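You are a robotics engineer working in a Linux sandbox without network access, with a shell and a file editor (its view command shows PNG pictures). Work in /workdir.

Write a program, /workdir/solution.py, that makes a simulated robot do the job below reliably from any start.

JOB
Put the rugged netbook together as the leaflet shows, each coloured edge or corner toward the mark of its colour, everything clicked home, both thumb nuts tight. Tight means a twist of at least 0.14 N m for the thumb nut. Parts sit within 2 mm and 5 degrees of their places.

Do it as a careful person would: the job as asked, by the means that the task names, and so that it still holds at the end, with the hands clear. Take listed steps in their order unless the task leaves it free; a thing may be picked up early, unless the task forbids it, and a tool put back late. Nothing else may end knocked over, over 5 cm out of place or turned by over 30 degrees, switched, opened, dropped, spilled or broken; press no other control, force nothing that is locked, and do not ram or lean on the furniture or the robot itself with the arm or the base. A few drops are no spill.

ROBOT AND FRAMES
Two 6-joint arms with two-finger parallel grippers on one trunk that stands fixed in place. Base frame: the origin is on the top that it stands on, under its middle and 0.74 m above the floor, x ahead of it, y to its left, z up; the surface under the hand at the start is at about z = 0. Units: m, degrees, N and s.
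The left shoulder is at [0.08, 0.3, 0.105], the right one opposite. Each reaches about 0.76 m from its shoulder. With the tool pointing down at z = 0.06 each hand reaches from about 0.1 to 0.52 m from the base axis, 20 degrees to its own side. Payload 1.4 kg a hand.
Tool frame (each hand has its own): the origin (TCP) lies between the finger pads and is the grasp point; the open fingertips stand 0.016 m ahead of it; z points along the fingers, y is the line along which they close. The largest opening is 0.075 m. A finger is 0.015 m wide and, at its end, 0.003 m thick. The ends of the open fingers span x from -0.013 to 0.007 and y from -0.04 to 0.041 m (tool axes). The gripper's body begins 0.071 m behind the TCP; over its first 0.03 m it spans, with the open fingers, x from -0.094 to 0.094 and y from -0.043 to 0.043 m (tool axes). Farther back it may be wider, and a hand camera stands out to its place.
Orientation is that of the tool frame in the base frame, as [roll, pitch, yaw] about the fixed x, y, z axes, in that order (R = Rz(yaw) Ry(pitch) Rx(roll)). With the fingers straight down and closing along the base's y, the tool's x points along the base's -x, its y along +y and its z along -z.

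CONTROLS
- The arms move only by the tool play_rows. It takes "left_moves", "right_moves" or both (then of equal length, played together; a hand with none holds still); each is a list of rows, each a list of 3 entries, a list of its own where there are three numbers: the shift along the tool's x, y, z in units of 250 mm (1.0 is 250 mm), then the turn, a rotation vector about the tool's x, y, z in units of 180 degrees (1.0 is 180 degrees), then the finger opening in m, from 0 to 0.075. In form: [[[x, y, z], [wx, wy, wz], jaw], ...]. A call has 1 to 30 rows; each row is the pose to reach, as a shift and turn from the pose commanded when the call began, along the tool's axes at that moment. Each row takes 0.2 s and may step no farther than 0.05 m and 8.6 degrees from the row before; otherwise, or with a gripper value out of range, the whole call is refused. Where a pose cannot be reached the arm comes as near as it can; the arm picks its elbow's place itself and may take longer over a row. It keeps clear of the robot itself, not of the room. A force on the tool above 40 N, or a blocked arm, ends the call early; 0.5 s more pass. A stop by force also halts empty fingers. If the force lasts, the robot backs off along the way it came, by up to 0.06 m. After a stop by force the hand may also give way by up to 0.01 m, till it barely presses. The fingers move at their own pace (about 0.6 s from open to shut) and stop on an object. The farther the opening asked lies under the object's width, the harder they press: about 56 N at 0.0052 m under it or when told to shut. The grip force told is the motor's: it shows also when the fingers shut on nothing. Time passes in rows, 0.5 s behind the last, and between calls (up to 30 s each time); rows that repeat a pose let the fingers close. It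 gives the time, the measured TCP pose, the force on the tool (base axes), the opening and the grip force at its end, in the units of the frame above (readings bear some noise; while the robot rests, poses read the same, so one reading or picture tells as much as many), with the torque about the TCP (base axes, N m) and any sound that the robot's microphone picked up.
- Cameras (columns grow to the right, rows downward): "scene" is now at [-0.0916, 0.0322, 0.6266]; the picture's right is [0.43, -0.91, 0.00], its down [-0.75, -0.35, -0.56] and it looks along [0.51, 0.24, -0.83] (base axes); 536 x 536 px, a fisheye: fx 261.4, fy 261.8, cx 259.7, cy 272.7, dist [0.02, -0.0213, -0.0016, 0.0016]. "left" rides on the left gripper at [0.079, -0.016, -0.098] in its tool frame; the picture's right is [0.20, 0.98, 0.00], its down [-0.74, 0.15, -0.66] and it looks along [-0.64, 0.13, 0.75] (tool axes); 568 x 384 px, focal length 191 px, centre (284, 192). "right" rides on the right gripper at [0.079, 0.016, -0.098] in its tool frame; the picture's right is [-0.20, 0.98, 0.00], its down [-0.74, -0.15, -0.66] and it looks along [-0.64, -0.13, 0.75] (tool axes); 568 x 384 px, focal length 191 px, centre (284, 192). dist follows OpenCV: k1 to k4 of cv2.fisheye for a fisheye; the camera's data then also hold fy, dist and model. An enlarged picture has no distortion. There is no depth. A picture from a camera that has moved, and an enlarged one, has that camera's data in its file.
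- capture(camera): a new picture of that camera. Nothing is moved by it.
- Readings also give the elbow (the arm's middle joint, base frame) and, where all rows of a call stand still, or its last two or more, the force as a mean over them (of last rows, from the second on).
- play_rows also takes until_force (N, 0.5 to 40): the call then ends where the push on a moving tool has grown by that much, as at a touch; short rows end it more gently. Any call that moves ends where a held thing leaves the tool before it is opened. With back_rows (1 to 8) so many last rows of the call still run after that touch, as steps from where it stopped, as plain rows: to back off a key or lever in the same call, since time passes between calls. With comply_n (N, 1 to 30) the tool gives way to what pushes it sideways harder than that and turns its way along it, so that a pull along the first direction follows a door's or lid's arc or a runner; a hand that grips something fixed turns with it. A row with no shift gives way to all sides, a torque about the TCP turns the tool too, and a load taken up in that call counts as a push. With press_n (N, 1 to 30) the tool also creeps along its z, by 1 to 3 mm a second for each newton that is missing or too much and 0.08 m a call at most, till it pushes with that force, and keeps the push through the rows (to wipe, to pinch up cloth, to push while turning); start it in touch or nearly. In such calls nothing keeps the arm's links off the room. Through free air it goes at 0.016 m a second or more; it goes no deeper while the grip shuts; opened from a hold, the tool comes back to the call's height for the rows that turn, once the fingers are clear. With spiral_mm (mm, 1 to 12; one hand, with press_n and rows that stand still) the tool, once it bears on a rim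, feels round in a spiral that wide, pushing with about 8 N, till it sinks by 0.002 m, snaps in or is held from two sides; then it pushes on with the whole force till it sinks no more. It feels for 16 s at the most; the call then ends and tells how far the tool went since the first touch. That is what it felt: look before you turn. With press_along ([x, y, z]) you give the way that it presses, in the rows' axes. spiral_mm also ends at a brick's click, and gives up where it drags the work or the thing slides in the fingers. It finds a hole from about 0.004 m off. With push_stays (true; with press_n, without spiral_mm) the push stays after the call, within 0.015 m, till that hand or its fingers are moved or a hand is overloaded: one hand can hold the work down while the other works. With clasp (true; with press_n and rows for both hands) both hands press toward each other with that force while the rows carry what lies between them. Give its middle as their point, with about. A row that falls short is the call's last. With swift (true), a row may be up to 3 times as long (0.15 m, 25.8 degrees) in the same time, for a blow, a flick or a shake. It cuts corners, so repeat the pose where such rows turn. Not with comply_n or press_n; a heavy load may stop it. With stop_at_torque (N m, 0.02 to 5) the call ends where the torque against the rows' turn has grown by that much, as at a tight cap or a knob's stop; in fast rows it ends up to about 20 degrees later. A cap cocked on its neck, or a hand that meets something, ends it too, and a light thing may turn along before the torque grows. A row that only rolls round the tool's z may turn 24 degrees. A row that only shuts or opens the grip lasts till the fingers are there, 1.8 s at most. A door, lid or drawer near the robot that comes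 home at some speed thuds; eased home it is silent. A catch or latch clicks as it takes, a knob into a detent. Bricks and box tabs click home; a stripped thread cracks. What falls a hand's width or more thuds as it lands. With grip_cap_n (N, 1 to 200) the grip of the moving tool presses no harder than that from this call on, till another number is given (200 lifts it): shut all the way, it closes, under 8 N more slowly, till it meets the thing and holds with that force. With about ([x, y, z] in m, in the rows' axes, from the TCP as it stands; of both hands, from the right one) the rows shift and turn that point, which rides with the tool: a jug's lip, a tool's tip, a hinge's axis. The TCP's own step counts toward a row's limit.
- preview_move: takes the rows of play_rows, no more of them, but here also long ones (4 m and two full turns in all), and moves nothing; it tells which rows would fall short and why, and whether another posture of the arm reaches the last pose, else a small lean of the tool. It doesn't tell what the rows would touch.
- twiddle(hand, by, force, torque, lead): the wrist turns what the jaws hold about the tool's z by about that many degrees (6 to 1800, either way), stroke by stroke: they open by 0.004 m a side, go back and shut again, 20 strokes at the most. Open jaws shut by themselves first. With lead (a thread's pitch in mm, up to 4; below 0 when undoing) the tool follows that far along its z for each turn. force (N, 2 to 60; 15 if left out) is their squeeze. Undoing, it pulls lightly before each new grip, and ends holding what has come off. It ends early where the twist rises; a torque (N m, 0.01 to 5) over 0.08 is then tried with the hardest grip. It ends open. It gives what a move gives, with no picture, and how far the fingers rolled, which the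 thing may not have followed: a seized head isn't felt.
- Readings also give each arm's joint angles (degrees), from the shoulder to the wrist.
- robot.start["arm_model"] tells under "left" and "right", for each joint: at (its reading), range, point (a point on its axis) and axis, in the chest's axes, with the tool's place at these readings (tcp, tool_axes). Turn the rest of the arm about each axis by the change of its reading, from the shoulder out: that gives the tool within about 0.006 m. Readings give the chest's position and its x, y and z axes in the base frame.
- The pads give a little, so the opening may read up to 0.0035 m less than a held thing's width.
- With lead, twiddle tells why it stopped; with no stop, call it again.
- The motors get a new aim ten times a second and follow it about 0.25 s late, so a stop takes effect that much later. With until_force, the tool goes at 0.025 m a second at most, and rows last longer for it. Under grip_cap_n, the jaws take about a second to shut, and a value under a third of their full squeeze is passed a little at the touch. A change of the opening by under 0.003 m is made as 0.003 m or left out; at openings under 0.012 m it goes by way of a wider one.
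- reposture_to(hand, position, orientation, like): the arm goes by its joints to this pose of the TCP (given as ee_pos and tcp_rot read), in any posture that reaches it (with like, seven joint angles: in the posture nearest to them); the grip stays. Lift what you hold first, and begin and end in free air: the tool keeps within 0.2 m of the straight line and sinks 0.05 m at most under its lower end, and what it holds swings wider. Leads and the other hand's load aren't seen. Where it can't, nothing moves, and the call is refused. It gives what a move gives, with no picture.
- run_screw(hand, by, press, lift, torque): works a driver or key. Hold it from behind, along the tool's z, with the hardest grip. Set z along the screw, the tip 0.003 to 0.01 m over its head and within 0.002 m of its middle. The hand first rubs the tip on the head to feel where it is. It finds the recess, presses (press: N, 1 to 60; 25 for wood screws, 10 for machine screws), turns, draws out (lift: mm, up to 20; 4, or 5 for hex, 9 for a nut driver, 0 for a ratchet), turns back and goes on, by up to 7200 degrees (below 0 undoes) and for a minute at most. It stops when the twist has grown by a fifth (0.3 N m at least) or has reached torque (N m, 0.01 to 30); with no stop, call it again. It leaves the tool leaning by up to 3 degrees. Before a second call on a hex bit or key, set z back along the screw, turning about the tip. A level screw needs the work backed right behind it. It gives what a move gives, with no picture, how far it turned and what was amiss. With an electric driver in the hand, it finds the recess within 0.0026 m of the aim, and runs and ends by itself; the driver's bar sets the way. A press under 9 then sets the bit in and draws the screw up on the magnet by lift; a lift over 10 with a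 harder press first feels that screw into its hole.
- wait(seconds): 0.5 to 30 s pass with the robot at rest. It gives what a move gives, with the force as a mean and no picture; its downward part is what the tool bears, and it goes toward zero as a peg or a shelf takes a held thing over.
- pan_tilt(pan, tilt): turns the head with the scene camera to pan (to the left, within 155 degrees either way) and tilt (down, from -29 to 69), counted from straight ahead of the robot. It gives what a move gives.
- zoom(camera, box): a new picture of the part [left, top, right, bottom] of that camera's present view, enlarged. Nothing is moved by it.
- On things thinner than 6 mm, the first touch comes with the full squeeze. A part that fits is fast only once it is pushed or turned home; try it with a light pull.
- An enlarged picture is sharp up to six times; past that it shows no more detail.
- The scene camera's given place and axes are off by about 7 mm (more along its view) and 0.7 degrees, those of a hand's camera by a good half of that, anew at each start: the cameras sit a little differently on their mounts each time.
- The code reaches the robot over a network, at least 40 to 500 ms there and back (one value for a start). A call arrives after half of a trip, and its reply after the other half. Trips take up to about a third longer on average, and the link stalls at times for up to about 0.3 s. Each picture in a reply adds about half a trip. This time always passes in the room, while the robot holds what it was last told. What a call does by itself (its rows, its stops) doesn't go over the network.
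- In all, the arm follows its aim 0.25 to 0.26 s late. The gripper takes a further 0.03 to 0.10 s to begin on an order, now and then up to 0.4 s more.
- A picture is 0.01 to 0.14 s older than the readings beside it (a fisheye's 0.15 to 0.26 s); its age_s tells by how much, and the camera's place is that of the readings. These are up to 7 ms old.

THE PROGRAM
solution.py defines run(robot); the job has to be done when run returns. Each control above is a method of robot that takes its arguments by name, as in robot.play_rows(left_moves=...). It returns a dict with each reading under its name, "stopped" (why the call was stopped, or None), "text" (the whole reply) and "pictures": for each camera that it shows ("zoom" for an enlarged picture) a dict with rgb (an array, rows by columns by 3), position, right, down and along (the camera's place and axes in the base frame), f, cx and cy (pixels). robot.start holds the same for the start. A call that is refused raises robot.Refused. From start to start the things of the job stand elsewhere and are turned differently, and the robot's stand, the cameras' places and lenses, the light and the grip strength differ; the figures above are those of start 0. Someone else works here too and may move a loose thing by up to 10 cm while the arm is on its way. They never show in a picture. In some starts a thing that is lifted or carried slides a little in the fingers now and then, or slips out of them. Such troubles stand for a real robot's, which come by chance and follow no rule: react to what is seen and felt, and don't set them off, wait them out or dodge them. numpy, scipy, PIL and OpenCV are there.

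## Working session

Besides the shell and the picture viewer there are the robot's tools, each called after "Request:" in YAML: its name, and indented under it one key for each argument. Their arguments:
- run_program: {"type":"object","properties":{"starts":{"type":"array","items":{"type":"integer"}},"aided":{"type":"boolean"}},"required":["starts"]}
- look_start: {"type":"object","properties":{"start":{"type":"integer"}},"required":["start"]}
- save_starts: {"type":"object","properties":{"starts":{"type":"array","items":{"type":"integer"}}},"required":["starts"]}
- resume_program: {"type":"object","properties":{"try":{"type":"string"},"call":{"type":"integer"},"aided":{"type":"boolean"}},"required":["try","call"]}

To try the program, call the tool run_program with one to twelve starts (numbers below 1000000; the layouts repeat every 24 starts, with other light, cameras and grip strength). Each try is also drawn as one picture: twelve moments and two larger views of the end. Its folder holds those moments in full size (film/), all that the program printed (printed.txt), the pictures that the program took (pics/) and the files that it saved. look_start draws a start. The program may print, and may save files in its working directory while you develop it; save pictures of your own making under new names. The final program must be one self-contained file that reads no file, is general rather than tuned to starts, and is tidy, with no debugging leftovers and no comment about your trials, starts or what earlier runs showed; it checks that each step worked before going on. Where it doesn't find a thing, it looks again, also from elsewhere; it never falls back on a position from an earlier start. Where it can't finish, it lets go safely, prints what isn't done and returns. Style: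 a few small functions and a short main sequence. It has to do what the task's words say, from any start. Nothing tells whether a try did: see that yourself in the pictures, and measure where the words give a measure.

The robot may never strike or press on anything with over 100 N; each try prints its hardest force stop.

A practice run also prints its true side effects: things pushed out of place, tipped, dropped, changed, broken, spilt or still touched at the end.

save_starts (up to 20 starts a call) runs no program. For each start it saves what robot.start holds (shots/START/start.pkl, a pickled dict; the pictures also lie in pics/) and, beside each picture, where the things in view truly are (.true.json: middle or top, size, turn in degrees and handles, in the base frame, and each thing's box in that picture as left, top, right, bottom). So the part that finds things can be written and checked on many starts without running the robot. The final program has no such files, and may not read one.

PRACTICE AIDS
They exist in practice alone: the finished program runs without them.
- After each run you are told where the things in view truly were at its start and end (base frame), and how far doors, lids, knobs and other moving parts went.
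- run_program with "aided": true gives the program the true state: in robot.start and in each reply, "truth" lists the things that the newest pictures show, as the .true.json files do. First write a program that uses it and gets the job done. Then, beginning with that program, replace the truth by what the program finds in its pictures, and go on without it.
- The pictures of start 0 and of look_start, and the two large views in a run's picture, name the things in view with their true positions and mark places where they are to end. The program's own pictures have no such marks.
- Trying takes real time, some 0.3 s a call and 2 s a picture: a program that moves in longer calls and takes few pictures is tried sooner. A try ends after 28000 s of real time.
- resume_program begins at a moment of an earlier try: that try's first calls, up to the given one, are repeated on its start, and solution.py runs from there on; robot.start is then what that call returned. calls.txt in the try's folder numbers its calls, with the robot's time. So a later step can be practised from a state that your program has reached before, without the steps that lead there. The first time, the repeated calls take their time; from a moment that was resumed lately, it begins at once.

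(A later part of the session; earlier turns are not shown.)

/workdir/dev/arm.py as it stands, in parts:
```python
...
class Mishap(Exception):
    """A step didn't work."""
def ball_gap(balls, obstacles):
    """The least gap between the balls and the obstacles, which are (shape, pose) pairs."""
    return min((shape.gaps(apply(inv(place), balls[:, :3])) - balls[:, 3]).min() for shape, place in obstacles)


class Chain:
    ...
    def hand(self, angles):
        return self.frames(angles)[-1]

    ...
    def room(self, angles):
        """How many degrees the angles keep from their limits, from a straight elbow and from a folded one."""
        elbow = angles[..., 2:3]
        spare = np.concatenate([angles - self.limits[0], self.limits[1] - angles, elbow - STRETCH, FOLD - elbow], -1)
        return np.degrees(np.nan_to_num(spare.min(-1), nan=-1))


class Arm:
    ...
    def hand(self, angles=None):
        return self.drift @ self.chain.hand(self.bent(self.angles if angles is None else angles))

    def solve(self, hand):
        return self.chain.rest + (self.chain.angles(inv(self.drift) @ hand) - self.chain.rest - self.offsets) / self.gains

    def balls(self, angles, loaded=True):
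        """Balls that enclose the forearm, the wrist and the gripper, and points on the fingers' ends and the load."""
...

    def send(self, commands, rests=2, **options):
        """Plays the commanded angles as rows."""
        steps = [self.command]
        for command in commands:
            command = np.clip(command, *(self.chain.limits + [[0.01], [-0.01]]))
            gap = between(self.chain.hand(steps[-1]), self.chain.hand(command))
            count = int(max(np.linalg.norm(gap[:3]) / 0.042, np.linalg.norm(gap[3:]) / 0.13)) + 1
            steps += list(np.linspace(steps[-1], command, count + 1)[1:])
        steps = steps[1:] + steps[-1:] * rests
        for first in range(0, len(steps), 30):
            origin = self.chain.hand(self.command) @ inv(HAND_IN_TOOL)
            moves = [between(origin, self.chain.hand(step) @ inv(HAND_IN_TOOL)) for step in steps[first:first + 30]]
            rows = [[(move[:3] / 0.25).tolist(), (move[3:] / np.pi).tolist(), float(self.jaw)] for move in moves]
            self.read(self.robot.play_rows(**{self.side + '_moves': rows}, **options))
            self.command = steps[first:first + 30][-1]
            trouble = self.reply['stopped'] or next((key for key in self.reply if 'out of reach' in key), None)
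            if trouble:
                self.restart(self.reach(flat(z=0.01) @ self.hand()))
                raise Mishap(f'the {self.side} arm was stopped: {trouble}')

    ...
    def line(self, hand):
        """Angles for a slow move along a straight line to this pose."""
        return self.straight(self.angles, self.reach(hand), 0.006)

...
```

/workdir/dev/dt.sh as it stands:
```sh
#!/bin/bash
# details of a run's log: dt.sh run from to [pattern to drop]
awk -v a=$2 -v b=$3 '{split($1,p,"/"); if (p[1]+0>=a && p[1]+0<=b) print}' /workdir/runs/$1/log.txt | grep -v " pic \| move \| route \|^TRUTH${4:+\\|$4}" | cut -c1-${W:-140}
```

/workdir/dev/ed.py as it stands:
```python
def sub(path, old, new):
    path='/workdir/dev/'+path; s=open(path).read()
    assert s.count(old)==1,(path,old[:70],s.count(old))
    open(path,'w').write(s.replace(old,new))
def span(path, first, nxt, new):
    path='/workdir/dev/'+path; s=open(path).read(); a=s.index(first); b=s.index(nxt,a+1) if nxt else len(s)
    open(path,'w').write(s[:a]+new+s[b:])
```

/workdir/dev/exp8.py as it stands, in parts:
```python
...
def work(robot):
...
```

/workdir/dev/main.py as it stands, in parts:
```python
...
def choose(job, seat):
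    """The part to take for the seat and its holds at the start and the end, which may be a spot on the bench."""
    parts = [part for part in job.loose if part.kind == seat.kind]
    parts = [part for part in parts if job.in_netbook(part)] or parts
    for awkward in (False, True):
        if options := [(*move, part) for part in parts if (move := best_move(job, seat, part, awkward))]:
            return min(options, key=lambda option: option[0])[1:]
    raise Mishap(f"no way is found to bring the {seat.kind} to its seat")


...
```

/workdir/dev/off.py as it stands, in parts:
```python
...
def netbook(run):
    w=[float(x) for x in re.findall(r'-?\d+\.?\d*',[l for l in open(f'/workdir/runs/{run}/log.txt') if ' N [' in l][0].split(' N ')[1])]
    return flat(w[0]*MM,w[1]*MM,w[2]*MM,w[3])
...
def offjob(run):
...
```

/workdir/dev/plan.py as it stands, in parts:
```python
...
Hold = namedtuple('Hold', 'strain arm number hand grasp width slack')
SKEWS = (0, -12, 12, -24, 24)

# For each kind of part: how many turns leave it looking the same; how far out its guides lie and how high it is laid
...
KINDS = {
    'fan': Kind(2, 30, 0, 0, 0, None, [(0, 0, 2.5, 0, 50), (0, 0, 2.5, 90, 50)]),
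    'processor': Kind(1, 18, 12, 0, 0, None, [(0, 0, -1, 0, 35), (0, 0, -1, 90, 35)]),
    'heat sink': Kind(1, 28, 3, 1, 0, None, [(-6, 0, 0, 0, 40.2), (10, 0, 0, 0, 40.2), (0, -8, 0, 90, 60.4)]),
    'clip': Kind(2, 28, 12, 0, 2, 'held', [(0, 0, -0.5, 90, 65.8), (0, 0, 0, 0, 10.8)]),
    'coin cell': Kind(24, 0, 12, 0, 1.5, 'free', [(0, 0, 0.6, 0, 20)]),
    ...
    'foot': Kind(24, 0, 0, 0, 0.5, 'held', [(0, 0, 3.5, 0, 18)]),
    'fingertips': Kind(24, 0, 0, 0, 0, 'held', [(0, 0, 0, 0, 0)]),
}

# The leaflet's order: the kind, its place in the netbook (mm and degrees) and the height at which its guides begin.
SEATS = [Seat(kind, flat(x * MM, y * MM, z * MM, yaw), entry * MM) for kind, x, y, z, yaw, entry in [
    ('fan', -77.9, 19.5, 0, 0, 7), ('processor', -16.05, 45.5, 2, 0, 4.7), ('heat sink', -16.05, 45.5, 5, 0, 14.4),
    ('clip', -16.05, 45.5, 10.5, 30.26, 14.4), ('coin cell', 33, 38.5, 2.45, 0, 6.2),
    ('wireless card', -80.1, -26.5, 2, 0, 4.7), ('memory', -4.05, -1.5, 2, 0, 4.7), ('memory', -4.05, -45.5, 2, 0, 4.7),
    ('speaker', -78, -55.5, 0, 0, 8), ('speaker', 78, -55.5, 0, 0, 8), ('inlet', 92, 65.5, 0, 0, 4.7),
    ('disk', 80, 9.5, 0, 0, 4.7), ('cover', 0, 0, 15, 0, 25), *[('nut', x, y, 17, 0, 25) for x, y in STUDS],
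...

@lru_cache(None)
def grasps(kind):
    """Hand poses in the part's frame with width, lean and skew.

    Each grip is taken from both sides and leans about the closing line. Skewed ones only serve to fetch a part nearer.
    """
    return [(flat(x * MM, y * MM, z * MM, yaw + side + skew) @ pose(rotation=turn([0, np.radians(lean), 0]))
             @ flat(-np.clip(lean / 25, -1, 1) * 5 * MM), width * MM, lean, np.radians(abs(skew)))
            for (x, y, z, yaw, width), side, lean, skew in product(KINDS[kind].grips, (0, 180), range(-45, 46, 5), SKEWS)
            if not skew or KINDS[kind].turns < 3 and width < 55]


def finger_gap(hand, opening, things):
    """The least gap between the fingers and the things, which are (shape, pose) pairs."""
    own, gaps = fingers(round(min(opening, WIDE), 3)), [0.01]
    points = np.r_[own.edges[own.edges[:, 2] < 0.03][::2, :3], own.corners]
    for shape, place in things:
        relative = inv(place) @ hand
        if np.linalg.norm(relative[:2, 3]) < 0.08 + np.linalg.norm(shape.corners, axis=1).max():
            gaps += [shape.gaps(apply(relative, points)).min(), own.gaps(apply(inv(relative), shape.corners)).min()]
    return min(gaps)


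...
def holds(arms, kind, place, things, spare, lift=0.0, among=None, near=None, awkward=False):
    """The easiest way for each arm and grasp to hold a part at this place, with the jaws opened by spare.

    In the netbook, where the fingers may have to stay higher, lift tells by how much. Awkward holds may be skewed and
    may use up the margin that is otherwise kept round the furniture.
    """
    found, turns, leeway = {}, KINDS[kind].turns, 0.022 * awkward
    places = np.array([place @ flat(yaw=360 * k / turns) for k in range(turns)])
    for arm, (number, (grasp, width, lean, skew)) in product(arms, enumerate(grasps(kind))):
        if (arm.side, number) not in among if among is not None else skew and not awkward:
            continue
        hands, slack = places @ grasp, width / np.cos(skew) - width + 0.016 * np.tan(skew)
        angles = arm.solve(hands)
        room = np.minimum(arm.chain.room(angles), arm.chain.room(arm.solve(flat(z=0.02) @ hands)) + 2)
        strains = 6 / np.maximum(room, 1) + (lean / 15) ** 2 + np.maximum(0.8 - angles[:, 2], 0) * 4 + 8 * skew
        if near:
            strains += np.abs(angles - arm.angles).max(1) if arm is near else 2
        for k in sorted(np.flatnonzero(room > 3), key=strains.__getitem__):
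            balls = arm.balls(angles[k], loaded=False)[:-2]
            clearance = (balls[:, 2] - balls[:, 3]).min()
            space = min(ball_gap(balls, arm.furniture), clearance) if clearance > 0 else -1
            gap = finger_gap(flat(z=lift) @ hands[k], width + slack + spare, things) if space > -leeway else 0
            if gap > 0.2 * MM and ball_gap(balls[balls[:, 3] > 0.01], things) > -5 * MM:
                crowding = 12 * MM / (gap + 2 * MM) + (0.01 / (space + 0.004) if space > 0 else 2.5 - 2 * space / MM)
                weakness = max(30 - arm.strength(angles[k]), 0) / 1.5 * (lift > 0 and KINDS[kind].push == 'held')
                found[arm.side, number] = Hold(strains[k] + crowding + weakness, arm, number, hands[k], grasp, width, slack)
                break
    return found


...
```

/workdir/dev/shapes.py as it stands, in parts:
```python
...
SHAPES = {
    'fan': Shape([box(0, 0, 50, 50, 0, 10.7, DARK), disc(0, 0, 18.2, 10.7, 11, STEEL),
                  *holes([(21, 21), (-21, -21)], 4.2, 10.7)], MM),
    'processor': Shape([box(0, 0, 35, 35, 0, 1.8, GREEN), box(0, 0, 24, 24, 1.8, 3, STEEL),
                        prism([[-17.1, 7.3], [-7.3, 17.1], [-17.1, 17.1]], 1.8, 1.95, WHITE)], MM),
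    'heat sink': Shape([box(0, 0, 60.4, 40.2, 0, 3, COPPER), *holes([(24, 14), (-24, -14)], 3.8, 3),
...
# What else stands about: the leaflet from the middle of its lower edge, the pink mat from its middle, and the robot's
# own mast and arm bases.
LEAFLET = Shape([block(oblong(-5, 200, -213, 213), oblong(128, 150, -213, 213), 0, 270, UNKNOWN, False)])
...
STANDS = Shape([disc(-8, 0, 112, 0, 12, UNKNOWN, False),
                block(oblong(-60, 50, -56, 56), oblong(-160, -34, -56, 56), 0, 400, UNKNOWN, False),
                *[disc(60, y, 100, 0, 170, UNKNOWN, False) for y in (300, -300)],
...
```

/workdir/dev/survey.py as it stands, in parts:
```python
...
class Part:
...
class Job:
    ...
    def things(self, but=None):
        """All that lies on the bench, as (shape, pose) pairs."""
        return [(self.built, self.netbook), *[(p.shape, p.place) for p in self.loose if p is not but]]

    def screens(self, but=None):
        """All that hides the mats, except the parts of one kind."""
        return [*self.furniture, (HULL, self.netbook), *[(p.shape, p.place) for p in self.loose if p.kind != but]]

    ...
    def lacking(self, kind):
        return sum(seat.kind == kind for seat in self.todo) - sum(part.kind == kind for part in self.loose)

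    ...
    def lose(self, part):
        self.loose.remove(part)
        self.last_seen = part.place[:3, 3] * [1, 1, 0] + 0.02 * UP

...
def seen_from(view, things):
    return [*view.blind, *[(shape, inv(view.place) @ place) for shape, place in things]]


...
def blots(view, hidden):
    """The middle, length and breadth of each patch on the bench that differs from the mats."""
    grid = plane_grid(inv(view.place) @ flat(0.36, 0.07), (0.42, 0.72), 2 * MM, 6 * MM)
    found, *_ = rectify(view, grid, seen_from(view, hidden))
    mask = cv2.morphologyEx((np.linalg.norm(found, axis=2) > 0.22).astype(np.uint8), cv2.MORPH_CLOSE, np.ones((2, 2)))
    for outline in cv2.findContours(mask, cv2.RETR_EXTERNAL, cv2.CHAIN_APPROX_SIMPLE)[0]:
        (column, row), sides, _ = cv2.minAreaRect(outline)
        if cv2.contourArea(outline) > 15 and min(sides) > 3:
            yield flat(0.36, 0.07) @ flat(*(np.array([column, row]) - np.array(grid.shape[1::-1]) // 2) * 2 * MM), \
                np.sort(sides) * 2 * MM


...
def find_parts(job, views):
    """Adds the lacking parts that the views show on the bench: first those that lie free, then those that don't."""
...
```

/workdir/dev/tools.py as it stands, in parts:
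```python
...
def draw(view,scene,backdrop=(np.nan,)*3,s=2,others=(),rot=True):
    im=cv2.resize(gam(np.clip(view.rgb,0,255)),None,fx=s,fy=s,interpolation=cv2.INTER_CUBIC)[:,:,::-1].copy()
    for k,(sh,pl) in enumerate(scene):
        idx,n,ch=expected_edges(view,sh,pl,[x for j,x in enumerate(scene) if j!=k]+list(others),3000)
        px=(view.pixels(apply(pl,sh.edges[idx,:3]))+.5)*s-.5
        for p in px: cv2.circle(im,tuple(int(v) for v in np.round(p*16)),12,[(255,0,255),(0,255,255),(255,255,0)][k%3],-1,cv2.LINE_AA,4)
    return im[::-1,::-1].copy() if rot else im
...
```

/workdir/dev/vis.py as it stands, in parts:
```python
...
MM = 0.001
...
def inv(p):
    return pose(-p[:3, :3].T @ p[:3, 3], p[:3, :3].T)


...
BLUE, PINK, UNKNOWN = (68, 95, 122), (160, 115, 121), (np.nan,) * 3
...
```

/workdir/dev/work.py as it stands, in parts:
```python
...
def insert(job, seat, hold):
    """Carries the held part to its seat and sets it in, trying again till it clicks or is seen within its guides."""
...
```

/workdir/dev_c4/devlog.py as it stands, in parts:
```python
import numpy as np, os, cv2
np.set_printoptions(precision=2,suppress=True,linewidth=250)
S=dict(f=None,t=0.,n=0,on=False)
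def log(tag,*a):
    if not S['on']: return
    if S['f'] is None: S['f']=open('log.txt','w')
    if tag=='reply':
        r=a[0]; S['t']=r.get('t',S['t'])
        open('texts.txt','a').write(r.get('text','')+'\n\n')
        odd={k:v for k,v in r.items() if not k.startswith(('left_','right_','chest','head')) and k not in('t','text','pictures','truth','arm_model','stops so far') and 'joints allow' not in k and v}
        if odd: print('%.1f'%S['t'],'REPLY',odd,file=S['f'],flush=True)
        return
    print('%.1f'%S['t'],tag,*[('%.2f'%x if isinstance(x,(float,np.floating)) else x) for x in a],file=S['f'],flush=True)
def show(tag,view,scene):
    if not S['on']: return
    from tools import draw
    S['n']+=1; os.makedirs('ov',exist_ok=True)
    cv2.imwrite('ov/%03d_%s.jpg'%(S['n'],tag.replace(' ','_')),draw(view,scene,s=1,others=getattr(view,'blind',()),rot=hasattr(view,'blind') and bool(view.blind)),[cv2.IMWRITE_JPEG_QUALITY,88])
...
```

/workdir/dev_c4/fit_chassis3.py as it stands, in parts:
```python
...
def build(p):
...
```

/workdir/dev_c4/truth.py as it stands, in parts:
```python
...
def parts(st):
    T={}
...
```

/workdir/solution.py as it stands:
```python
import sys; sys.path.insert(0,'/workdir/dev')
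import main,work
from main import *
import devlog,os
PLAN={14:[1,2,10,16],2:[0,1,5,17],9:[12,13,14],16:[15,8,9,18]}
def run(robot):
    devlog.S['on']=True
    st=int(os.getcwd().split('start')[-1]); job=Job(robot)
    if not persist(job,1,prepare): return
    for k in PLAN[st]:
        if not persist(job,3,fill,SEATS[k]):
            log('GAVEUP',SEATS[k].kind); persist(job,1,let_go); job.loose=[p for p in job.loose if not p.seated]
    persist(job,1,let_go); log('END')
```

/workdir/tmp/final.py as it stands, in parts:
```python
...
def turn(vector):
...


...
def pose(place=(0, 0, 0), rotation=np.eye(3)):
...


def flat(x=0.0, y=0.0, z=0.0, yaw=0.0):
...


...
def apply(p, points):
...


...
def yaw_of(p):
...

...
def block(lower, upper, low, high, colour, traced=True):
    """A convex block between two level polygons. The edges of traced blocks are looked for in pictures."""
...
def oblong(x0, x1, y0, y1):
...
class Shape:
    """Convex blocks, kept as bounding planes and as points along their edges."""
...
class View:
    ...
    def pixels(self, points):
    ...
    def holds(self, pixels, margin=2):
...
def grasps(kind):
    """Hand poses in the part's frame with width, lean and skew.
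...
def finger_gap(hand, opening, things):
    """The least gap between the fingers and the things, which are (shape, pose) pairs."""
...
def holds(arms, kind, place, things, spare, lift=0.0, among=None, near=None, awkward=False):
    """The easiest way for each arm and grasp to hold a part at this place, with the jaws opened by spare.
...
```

```bash
cd /workdir && dev/dt.sh 025_start9 402 445 " align " | head -30; grep -E " TW " runs/025_start9/log.txt | awk '{printf "%s:%s ", $1,$3} END{print ""}' | sed 's/\/[0-9]*:/:/g' | fold -w 200 | tail -22
```

```text
402/481 push left 1.84 61.90
402/483 register 0.87 [-0.24 -0.37  0.38  0.09  0.02  0.01]
402/483 inspect cover 0.88 [ 0.16  0.89  0.57  0.01  0.06 -0.4 ]
402 TRUE cover [240. 200.  44.] -90.0 tilt 0 [0.038, 0.05] mine [239.5 196.1  39.1]
402/483 misfit [ 0.16  0.89  0.57  0.01  0.06 -0.4 ]
402/483 CHECK cover 1.15 0.61 0.07 True
402/483 DONE cover 19
402/484 direct nut 50 60 3.12
402/485 direct nut 44 60 4.09
402/485 ===== nut left 19.60 strain 1.64 1.48 lean 0.00
415/495 search nut 0.03 0.84
415/495 locate nut 0.99 [ 2.49 -1.08  6.1  -0.05 -0.12  0.  ] [  35.63 -151.07    6.1 ]
415 TRUE nut [  36. -148.    5.] 48.0 tilt 0 [0.0, 0.009] mine [  35.6 -151.1    6.1]
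426/504 trim -1.97 -1.59
427/505 trim -1.59 -1.80
428.3 REPLY {'left hand out of reach, approached as far as the arm can': "row 1 (row 1: the arm would meet the robot's body; short by 0.003 
429/507 MISHAP the left arm was stopped: left hand out of reach, approached as far as the arm can
444/525 sight 0.83
444/525 netbook [0.82 0.65 0.   0.   0.   0.16]
444/526 direct nut 52 58 3.14
444/527 direct nut 44 58 4.09
444/527 ===== nut left 19.60 strain 1.66 1.48 lean 0.00
527:0.06 530:0.06 532:0.06 535:0.10 538:0.20 540:0.12 559:0.10 562:0.12 564:0.11 567:0.16 569:0.12 572:0.20 589:0.07 592:0.09 594:0.09 597:0.15 599:0.12 602:0.13 619:0.10 622:0.10 624:0.11 627:0.10 62
9:0.10 632:0.10 649:0.16 652:0.09 655:0.13 657:0.14 660:0.11 662:0.07 679:0.10 682:0.11 685:0.11 687:0.09 690:0.07 693:0.09 720:0.07 722:0.09 725:0.12 728:0.07 731:0.08 733:0.09 756:0.07 759:0.09 761:
0.08 764:0.11 767:0.05 769:0.06 792:0.08 795:0.11 798:0.07 801:0.11 803:0.10 806:0.09 829:0.08 832:0.09 834:0.12 837:0.35 852:0.41 1004:0.08 1007:0.04 1010:0.04 1012:0.09 1015:0.09 1018:0.08 1041:0.07
 1044:0.09 1046:0.11 1049:0.04 1052:0.09 1055:0.08 1074:0.06 1076:0.06 1079:0.08 1082:0.09 1084:0.08 1087:0.09 1106:0.05 1108:0.06 1111:0.08 1114:0.05 1117:0.08 1119:0.10 1138:0.08 1142:0.04 1144:0.08
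 1147:0.05 1149:0.02 1152:0.09 1171:0.05 1173:0.07 1176:0.06 1179:0.06 1182:0.08 1185:0.07 1210:0.06 1213:0.09 1215:0.11 1218:0.11 1221:0.05 1224:0.06 1246:0.05 1248:0.05 1251:0.10 1254:0.06 1256:0.07
 1260:0.09 1281:0.08 1284:0.06 1286:0.06 1290:0.15 1292:0.47 1310:0.33 
```

```bash
cd /workdir/dev && cat > t_far.py <<'E'
from off import *
job,V=offjob('025_start14'); t=time.time()
print(job.furniture[2][1][:2,3],job.netbook[:2,3])
for kind in ('heat sink','inlet'):
    part=[p for p in job.loose if p.kind==kind][0]
    print(kind,part.place[:3,3],yaw_of(part.place))
    for arm in job.arms:
        for n,(g,w,lean,skew) in enumerate(grasps(kind)):
            h=part.place@g; a=arm.solve(h); room=arm.chain.room(a)
            if room>-2 and (kind=='heat sink' or lean%15==0):
                b=arm.balls(a,False)[:-2]
                print(arm.side,n,w,lean,round(np.degrees(skew)),'room',round(room),round(arm.chain.room(arm.solve(flat(z=.02)@h))),'gap',[round(1e3*ball_gap(b[i:i+1],job.furniture)) for i in range(4,len(b))],round((b[:,2]-b[:,3]).min()*1e3),'fing',round(1e3*finger_gap(h,w+.004,job.things(part)),1))
E
python3 t_far.py | cut -c1-170 | head -70
```

```text
[0.54 0.15] [0.28 0.15]
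heat sink [ 0.69 -0.12 -0.  ] 3.47
right 0 0.04020000000000001 -45 0 room 14 10 gap [47, 12, -3, -1, 59, 16, 28, 40, 56, 58] -8 fing 10.0
right 1 0.04020000000000001 -45 12 room 4 -3 gap [45, -8, -13, -10, 49, -2, 0, 11, 47, 40] -8 fing 10.0
right 2 0.04020000000000001 -45 12 room 17 13 gap [46, 31, 7, 8, 63, 34, 56, 69, 64, 76] -8 fing 10.0
right 4 0.04020000000000001 -45 24 room 14 10 gap [62, 49, 16, 19, 54, 50, 81, 96, 72, 93] -8 fing 10.0
right 192 0.04020000000000001 -45 12 room 2 -5 gap [44, 30, 6, 8, 47, 33, 55, 68, 63, 75] -8 fing 10.0
right 194 0.04020000000000001 -45 24 room -2 -13 gap [61, 48, 15, 18, 45, 49, 80, 95, 71, 92] -8 fing 10.0
inlet [ 0.17  0.34 -0.  ] -89.99
left 45 0.0136 0 0 room -2 2 gap [60, 60, 47, 61, 50, 65, -35, 1, 40, 17] 43 fing -1.8
left 47 0.0136 0 12 room -1 2 gap [60, 60, 47, 61, 57, 65, -46, -2, 38, 13] 42 fing -1.1
left 49 0.0136 0 24 room -1 2 gap [61, 61, 48, 58, 62, 66, -47, -3, 38, 12] 42 fing -0.9
left 60 0.0136 15 0 room 6 9 gap [121, 102, 72, 76, 68, 104, -14, 37, 47, 34] 46 fing -2.1
left 61 0.0136 15 12 room 5 8 gap [115, 97, 68, 82, 60, 99, -7, 38, 47, 38] 46 fing -2.1
left 62 0.0136 15 12 room 7 10 gap [122, 103, 72, 69, 75, 105, -17, 37, 46, 31] 46 fing -1.1
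left 63 0.0136 15 24 room 4 7 gap [106, 89, 61, 84, 52, 91, 3, 38, 48, 42] 46 fing -1.9
left 64 0.0136 15 24 room 7 10 gap [123, 104, 69, 61, 80, 106, -19, 37, 45, 30] 46 fing -0.8
left 75 0.0136 30 0 room 15 15 gap [176, 139, 93, 94, 85, 138, 16, 76, 57, 53] 26 fing -2.3
left 76 0.0136 30 12 room 13 15 gap [168, 133, 88, 99, 76, 132, 18, 74, 57, 55] 26 fing -3.2
left 77 0.0136 30 12 room 15 14 gap [177, 141, 94, 86, 92, 140, 15, 77, 56, 53] 26 fing -1.2
left 78 0.0136 30 24 room 11 13 gap [159, 124, 80, 98, 68, 123, 21, 71, 58, 56] 26 fing -3.6
left 79 0.0136 30 24 room 16 14 gap [167, 133, 89, 77, 97, 132, 15, 78, 56, 52] 26 fing -0.7
left 90 0.0136 45 0 room 12 8 gap [165, 170, 111, 109, 100, 167, 50, 117, 68, 76] -1 fing -2.4
left 91 0.0136 45 12 room 13 9 gap [168, 162, 105, 112, 92, 159, 49, 113, 67, 75] -1 fing -6.9
left 92 0.0136 45 12 room 11 7 gap [169, 172, 112, 101, 107, 168, 51, 118, 68, 77] -1 fing -1.3
left 93 0.0136 45 24 room 15 10 gap [178, 154, 96, 111, 83, 151, 47, 105, 67, 73] -1 fing -4.6
left 94 0.0136 45 24 room 11 7 gap [180, 162, 106, 90, 111, 159, 52, 119, 68, 77] -1 fing -0.6
```

```bash
cd /workdir && grep -B3 -A22 "would meet the robot" runs/025_start9/texts.txt | cut -c1-260 | head -40; grep -h "would meet\|out of reach" runs/02*/log.txt | cut -c1-330; grep -E "inlet" runs/025_start14/log.txt | grep -E "cand|found" | cut -c1-100 | sort -k4 -n -r | head -12
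```

```text
left_grip_force: 0.1
left_joint angles: [87.7, 42.7, 0.0, 68.8, 67.9, 92.0, 87.9]
left_elbow: [0.0681, 0.1008, 0.299]
left hand out of reach, approached as far as the arm can: row 1 (row 1: the arm would meet the robot's body; short by 0.003 m and 0.0 degrees)
right_ee_pos: [0.3251, -0.3034, 0.4397]
right_tcp_rot: [-85.3, 89.3, -86.2]
right_ft_force: [0.0, 1.6, 0.2]
right_torque: [-0.02, 0.05, -0.04]
right_width: 0.075
right_grip_force: 0.0
right_joint angles: [-0.3, -40.9, 0.0, 99.5, 31.3, 90.5, -0.7]
right_elbow: [-0.0931, -0.299, 0.3041]
left joints allow a turn about the tool's z of: [0.0, -20.0]
chest position: [-0.0, 0.0001, 0.105]
chest axes: [[1.0, 0.0, 0.0], [0.0, 1.0, 0.0], [0.0, 0.0, 1.0]]
head pan, tilt: [-25.0, 68.8]

t: 429.3
left_ee_pos: [0.0396, -0.1494, 0.0256]
left_tcp_rot: [-180.0, 1.9, -179.8]
left_ft_force: [1.2, 3.6, -0.9]
left_torque: [-0.03, 0.0, 0.0]
left_width: 0.0374
left_grip_force: 0.1
left_joint angles: [87.7, 42.7, 0.0, 68.3, 68.9, 91.9, 87.9]
left_elbow: [0.0681, 0.1008, 0.299]
1263.4 REPLY {'left hand out of reach, approached as far as the arm can': "row 27 (row 27: the arm would meet the robot's body; short by 0.019 m and 0.0 degrees)"}
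1264/1763 MISHAP the left arm was stopped: left hand out of reach, approached as far as the arm can
428.3 REPLY {'left hand out of reach, approached as far as the arm can': "row 1 (row 1: the arm would meet the robot's body; short by 0.003 m and 0.0 degrees)"}
429/507 MISHAP the left arm was stopped: left hand out of reach, approached as far as the arm can
348/481 found inlet 1.21 [173.04 340.23  -0.  ] -89.99
348/478 cand inlet 0.88 0.64 [173.04 340.23] -89.99
264/383 cand inlet 0.83 0.67 [512.08 473.82] -109.68
194/306 cand inlet 0.82 0.47 [535.59 579.13] -71.99
301/424 cand inlet 0.79 0.47 [474.28 368.74] -39.38
301/423 cand inlet 0.79 0.49 [506.26 474.9 ] -29.85
301/420 cand inlet 0.79 0.47 [474.28 368.74] -39.38
301/423 cand inlet 0.77 0.40 [507.48 474.12] -39.85
127/220 cand inlet 0.77 0.27 [539.53 582.25] 129.78
194/307 cand inlet 0.76 0.49 [542.79 427.28] -70.13
194/307 cand inlet 0.75 0.27 [510.54 471.6 ] -60.67
127/229 cand inlet 0.74 0.32 [507.27 475.88] -70.21
```

```bash
cd /workdir/dev && cat > t_x.py <<'E'
from off import *
ims=[]
for run,P in (('025_start14',(.093,.079,.006)),('025_start9',(.089,.095,.005)),('025_start9',(.036,-.148,.005))):
    job,V=offjob(run)
    for i,v in enumerate(V):
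        px=v.pixels(apply(inv(v.place),np.array([P])))[0]
        if v.holds(px[None])[0]:
            print(run,i,px,v.size,v.place[:3,3])
            im=draw(v,seen_from(v,job.furniture[:1]),s=1)
            cv2.circle(im,(int(px[0]),int(px[1])),18,(0,0,255),1); ims.append(im)
            print([(m[:2,3]*1e3,s*1e3) for m,s in blots(v,job.screens()) if np.hypot(*(m[:2,3]-P[:2]))<.05])
cv2.imwrite('/workdir/tmp/m0.png',np.hstack(ims[:3]))
E
python3 t_x.py
```

```text
025_start14 4 [321.17 294.09] [536 536] [-0.12  0.03  0.61]
[]
025_start14 5 [ 62.83 366.14] [536 536] [-0.11 -0.02  0.61]
[]
025_start9 4 [295.82 295.1 ] [536 536] [-0.11  0.03  0.61]
[]
025_start9 5 [ 37.41 386.2 ] [536 536] [-0.11 -0.02  0.61]
[]
025_start9 5 [321.8  321.67] [536 536] [-0.11 -0.02  0.61]
[]
```

View /workdir/tmp/m0.png

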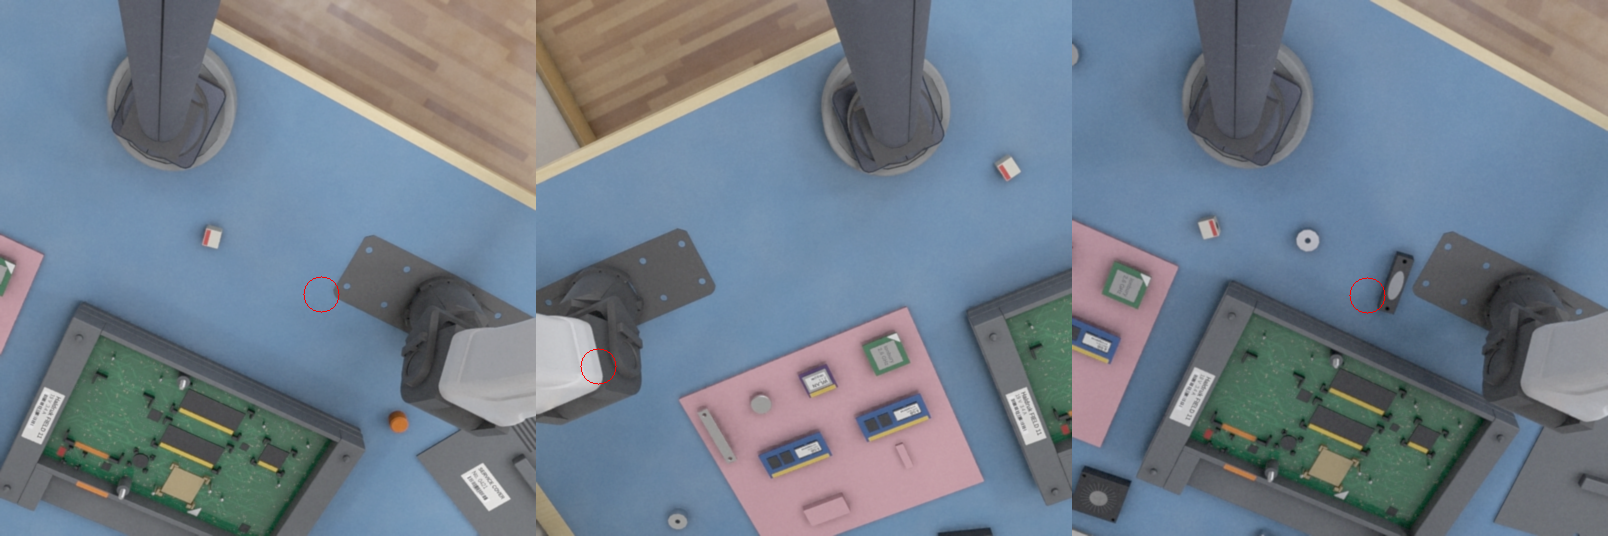

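```bash
cd /workdir/dev && grep -A4 "^STANDS" ../backup/c10a/shapes.py; grep -n "furniture" *.py | grep -v "^t_\|^an\|^exp\|_old\|^fit\|^off" | cut -c1-150; grep -h -B12 "would meet the robot" ../runs/024_start*/texts.txt | grep "left_ee\|left_joint\|left_elbow\|meet" | cut -c1-200
```

```text
STANDS = Shape([disc(-8, 0, 112, 0, 12, UNKNOWN, False),
                block(oblong(-60, 34, -42, 42), oblong(-160, -50, -42, 42), 0, 400, UNKNOWN, False),
                *[disc(60, y, 100, 0, 170, UNKNOWN, False) for y in (300, -300)],
                *[box(60, y, 84, 220, 0, 2, UNKNOWN, False) for y in (300, -300)]])

arm.py:84:    def __init__(self, robot, side, furniture):
arm.py:85:        self.robot, self.side, self.chain, self.furniture = robot, side, Chain(robot.start, side), furniture
arm.py:216:        """A way between two postures that rises, swings over and comes down; and its gap to the furniture."""
arm.py:227:            gap = ball_gap(np.concatenate([self.balls(angles) for angles in way]), self.furniture)
main.py:169:    """Calibrates the cameras and the arms, and finds the netbook, the furniture and the parts."""
main.py:177:    find_furniture(job, views)
main.py:183:    find_furniture(job, views)
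plan.py:76:    may use up the margin that is otherwise kept round the furniture.
plan.py:92:            space = min(ball_gap(balls, arm.furniture), clearance) if clearance > 0 else -1
plan.py:105:    return arm.route(arm.ready, angles)[0] > 1.3 * min(ball_gap(arm.balls(angles, loaded=False), arm.furniture), 0) - 2 * MM
survey.py:14:    """The arms, the furniture, the netbook with what is in it so far, and the parts that are still loose."""
survey.py:17:        self.robot, self.furniture, self.head = robot, [(STANDS, np.eye(4))], np.eye(4)
survey.py:18:        self.arms = [Arm(robot, side, self.furniture) for side in ('left', 'right')]
survey.py:28:        return [*self.furniture, (HULL, self.netbook), *[(p.shape, p.place) for p in self.loose if p.kind != but]]
survey.py:83:                and ball_gap(arm.balls(angles), arm.furniture) > 0.02):
survey.py:174:def find_furniture(job, views):
survey.py:195:    job.furniture[1:] = [(room, np.eye(4)), (LEAFLET, flat(sheet[:, 0].min(), edge[:, 1].mean()))]
survey.py:196:    log('furniture', far, left, right, job.furniture[2][1][:2, 3] * 1e3, job.mat[:2, 3] * 1e3, yaw_of(job.mat))
survey.py:254:        if arm.chain.room(angles) > 3 and ball_gap(np.r_[arm.balls(angles), sight], arm.furniture) > 5 * MM:
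survey.py:261:    targets = [(0.14, 0.56), *apply(job.furniture[2][1], [[0.1, 0.28, 0], [0.1, -0.28, 0]])[:, :2], (0.14, -0.4),
work.py:48:    others = seen_from(view, [*job.furniture, *job.things()])
work.py:396:        clear[clear] = [ball_gap(arm.balls(posture), job.furniture) > 5 * MM for posture in angles[clear]]
left_ee_pos: [0.1468, 0.0274, 0.0487]
left_joint angles: [89.1, 25.7, 0.0, 99.4, 72.7, 107.8, -48.8]
left_elbow: [0.0618, 0.1661, 0.3429]
left hand out of reach, approached as far as the arm can: row 27 (row 27: the arm would meet the robot's body; short by 0.019 m and 0.0 degrees)
```

```bash
cd /workdir/dev && cat > /tmp/e.py <<'E'
import sys; sys.path.insert(0,'/workdir/dev')
from ed import *
sub('shapes.py',"block(oblong(-60, 50, -56, 56), oblong(-160, -34, -56, 56), 0, 400, UNKNOWN, False),","block(oblong(-60, 34, -42, 42), oblong(-160, -50, -42, 42), 0, 400, UNKNOWN, False),")
sub('shapes.py',"""for y in (300, -300)]])

""","""for y in (300, -300)]])
MAST_ROOM = Shape([block(oblong(-60, 50, -56, 56), oblong(-160, 0, -56, 56), 0, 400, UNKNOWN, False)])

""")
sub('shapes.py',"# own mast and arm bases.","# own mast and arm bases, and the room that the arms have to leave round that mast.")
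sub('arm.py',"    def send(self, commands","""    def space(self, balls):
        \"\"\"The least gap between these balls and the furniture or the robot itself.\"\"\"
        return ball_gap(balls, [*self.furniture, (MAST_ROOM, np.eye(4))])

    def send(self, commands""")
sub('arm.py',"ball_gap(np.concatenate([self.balls(angles) for angles in way]), self.furniture)","self.space(np.concatenate([self.balls(angles) for angles in way]))")
sub('plan.py',"ball_gap(balls, arm.furniture)","arm.space(balls)")
sub('plan.py',"ball_gap(arm.balls(angles, loaded=False), arm.furniture)","arm.space(arm.balls(angles, loaded=False))")
sub('survey.py',"ball_gap(arm.balls(angles), arm.furniture)","arm.space(arm.balls(angles))")
sub('survey.py',"ball_gap(np.r_[arm.balls(angles), sight], arm.furniture)","arm.space(np.r_[arm.balls(angles), sight])")
sub('work.py',"ball_gap(arm.balls(posture), job.furniture)","arm.space(arm.balls(posture))")
span('plan.py','@lru_cache(None)\ndef grasps','def finger_gap','''@lru_cache(None)
def grasps(kind):
    """Hand poses in the part's frame, each with its width, lean and skew and whether it is a makeshift.

    Each grip is taken from both sides and leans about the closing line. Makeshifts only serve to fetch a part nearer.
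    """
    grips, turns = KINDS[kind].grips, KINDS[kind].turns
    return [(flat(x * MM, y * MM, z * MM, yaw + side + skew) @ pose(rotation=turn([0, np.radians(lean), 0]))
             @ flat(-np.clip(lean / 25, -1, 1) * 5 * MM), width * MM, lean, np.radians(abs(skew)), skew or k >= len(grips))
            for k, (x, y, z, yaw, width) in enumerate(grips + MAKESHIFTS.get(kind, []))
            for side, lean, skew in product((0, 180), range(-45, 46, 5), SKEWS if turns < 3 and width < 55 else [0])]


''')
sub('plan.py',"SKEWS = (0, -12, 12, -24, 24)\n","")
sub('plan.py',"""[(0, 0, 0, 0, 0)]),
}
""","""[(0, 0, 0, 0, 0)]),
}
MAKESHIFTS = {'heat sink': [(-48, 12.1, 1.5, 0, 7.5), (-96.3, -27, 0, 90, 12.9)], 'inlet': [(0, 0, 4, 0, 15.7)]}
SKEWS = (0, -12, 12, -24, 24)
""")
sub('plan.py',"(number, (grasp, width, lean, skew))","(number, (grasp, width, lean, skew, makeshift))")
sub('plan.py',"else skew and not awkward:","else makeshift and not awkward:")
sub('plan.py',"Awkward holds may be skewed and","Awkward holds may be makeshifts and")
sub('main.py',"""    raise Mishap(f"no way is found""","""    job.lose(parts[0])
    raise Mishap(f"no way is found""")
sub('survey.py',"if cv2.contourArea(outline) > 15 and min(sides) > 3:\n            yield flat(0.36, 0.07) @ flat(*(np.array([column, row]) - np.array(grid.shape[1::-1]) // 2) * 2 * MM), \\\n                np.sort(sides) * 2 * MM",
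"middle = flat(0.36, 0.07) @ flat(*(np.array([column, row]) - np.array(grid.shape[1::-1]) // 2) * 2 * MM)\n        sharp = np.linalg.norm((middle - view.place)[:3, 3]) / view.f < 1.8 * MM\n        if cv2.contourArea(outline) > 15 and min(sides) > 3 and sharp:\n            yield middle, np.sort(sides) * 2 * MM")
E
python3 /tmp/e.py; cat > t_far.py <<'E'
from off import *
def tryit(run,kind,P,k):
    job,V=offjob(run); t=time.time()
    job.loose=[p for p in job.loose if p.kind!=kind and np.hypot(*(p.place[:2,3]-P[:2,3]))>.02]+[Part(kind,P)]
    try:
        a,b,part=choose(job,SEATS[k]); print(run,kind,P[:2,3],a.arm.side,'%.1f %.1f'%(a.strain,b.strain),grasps(kind)[a.number][1:4],round(1e3*a.arm.space(a.arm.balls(a.arm.solve(a.hand)))),(b.hand@inv(b.grasp))[:3,3],'%.0fs'%(time.time()-t))
    except Mishap as e: print(run,kind,P[:2,3],e)
tryit('025_start14','heat sink',flat(.688,-.115,0,3.5),2)
tryit('025_start14','inlet',flat(.093,.079,0,-78),10)
for p in [(.036,-.148),(.022,-.179),(.076,-.127),(.089,.095)]: tryit('025_start9','nut',flat(*p),13)
tryit('025_start9','inlet',flat(.118,.013,0,131),10)
tryit('025_start9','speaker',flat(.09,.183,0,10),8)
for yaw in (0,45,90,135): tryit('025_start9','speaker',flat(.094,.041,0,yaw),8)
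tryit('025_start2','processor',flat(.108,-.031,.012,7),1)
E
python3 t_far.py
cat > t_x.py <<'E'
from off import *
for run in sys.argv[1:]:
    job,V=offjob(run); job.loose=[]; t=time.time(); find_parts(job,V); st=int(run.split('start')[-1]); T=truth.parts(st)
    bad=[(p.kind,p.place[:2,3]) for p in job.loose if p.kind!='foot' and not any(k==p.kind and np.hypot(*(P[:2,3]-p.place[:2,3]))<.02 for k,P in T)]
    print(run,[(k,job.lacking(k)) for k in SHAPES if job.lacking(k)],bad,'%.0fs'%(time.time()-t))
E
python3 t_x.py 025_start14 025_start9 025_start2 025_start16
```

```text
025_start14 heat sink [ 0.69 -0.12] right 8.8 7.4 (0.0129, 30, np.float64(0.20943951023931956)) 33 [ 0.36 -0.42  0.  ] 24s
025_start14 inlet [0.09 0.08] right 2.5 2.1 (0.0157, 0, np.float64(0.0)) 4 [ 0.15 -0.    0.  ] 20s
025_start9 nut [ 0.04 -0.15] left 2.0 1.6 (0.019600000000000003, 5, np.float64(0.0)) 5 [0.31 0.16 0.04] 1s
025_start9 nut [ 0.02 -0.18] left 2.7 1.6 (0.019600000000000003, 5, np.float64(0.0)) 1 [0.31 0.16 0.04] 2s
025_start9 nut [ 0.08 -0.13] left 1.7 1.5 (0.019600000000000003, 0, np.float64(0.0)) 22 [0.31 0.16 0.04] 1s
025_start9 nut [0.09 0.1 ] left 2.4 1.6 (0.019600000000000003, 5, np.float64(0.0)) 7 [0.31 0.16 0.04] 1s
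025_start9 inlet [0.12 0.01] left 2.8 2.9 (0.0136, -10, np.float64(0.0)) 5 [0.3  0.1  0.02] 0s
025_start9 speaker [0.09 0.18] right 3.4 2.3 (0.0158, -5, np.float64(0.0)) 2 [ 0.12 -0.12  0.  ] 19s
025_start9 speaker [0.09 0.04] left 6.0 4.3 (0.0158, -25, np.float64(0.0)) 2 [0.42 0.12 0.  ] 42s
025_start9 speaker [0.09 0.04] left 2.7 2.0 (0.056, -10, np.float64(0.0)) 9 [ 0.12 -0.12  0.  ] 48s
025_start9 speaker [0.09 0.04] left 7.4 4.3 (0.056, -25, np.float64(0.0)) 2 [0.42 0.12 0.  ] 46s
025_start9 speaker [0.09 0.04] left 6.4 6.7 (0.0158, 25, np.float64(0.0)) 6 [0.18 0.27 0.02] 41s
025_start2 processor [ 0.11 -0.03] left 4.9 4.9 (0.035, 20, np.float64(0.0)) 1 [0.28 0.21 0.03] 1s
025_start14 [] [] 38s
025_start9 [] [] 32s
025_start2 [] [] 33s
025_start16 [] [] 61s
```

```bash
cd /workdir/dev && python3 build.py logged /workdir/solution.py && cd ../tmp && python3 -c "
import sys; sys.path.insert(0,'/workdir'); import solution; print('ok')"
```

```text
1839 lines; longest 155
ok
```

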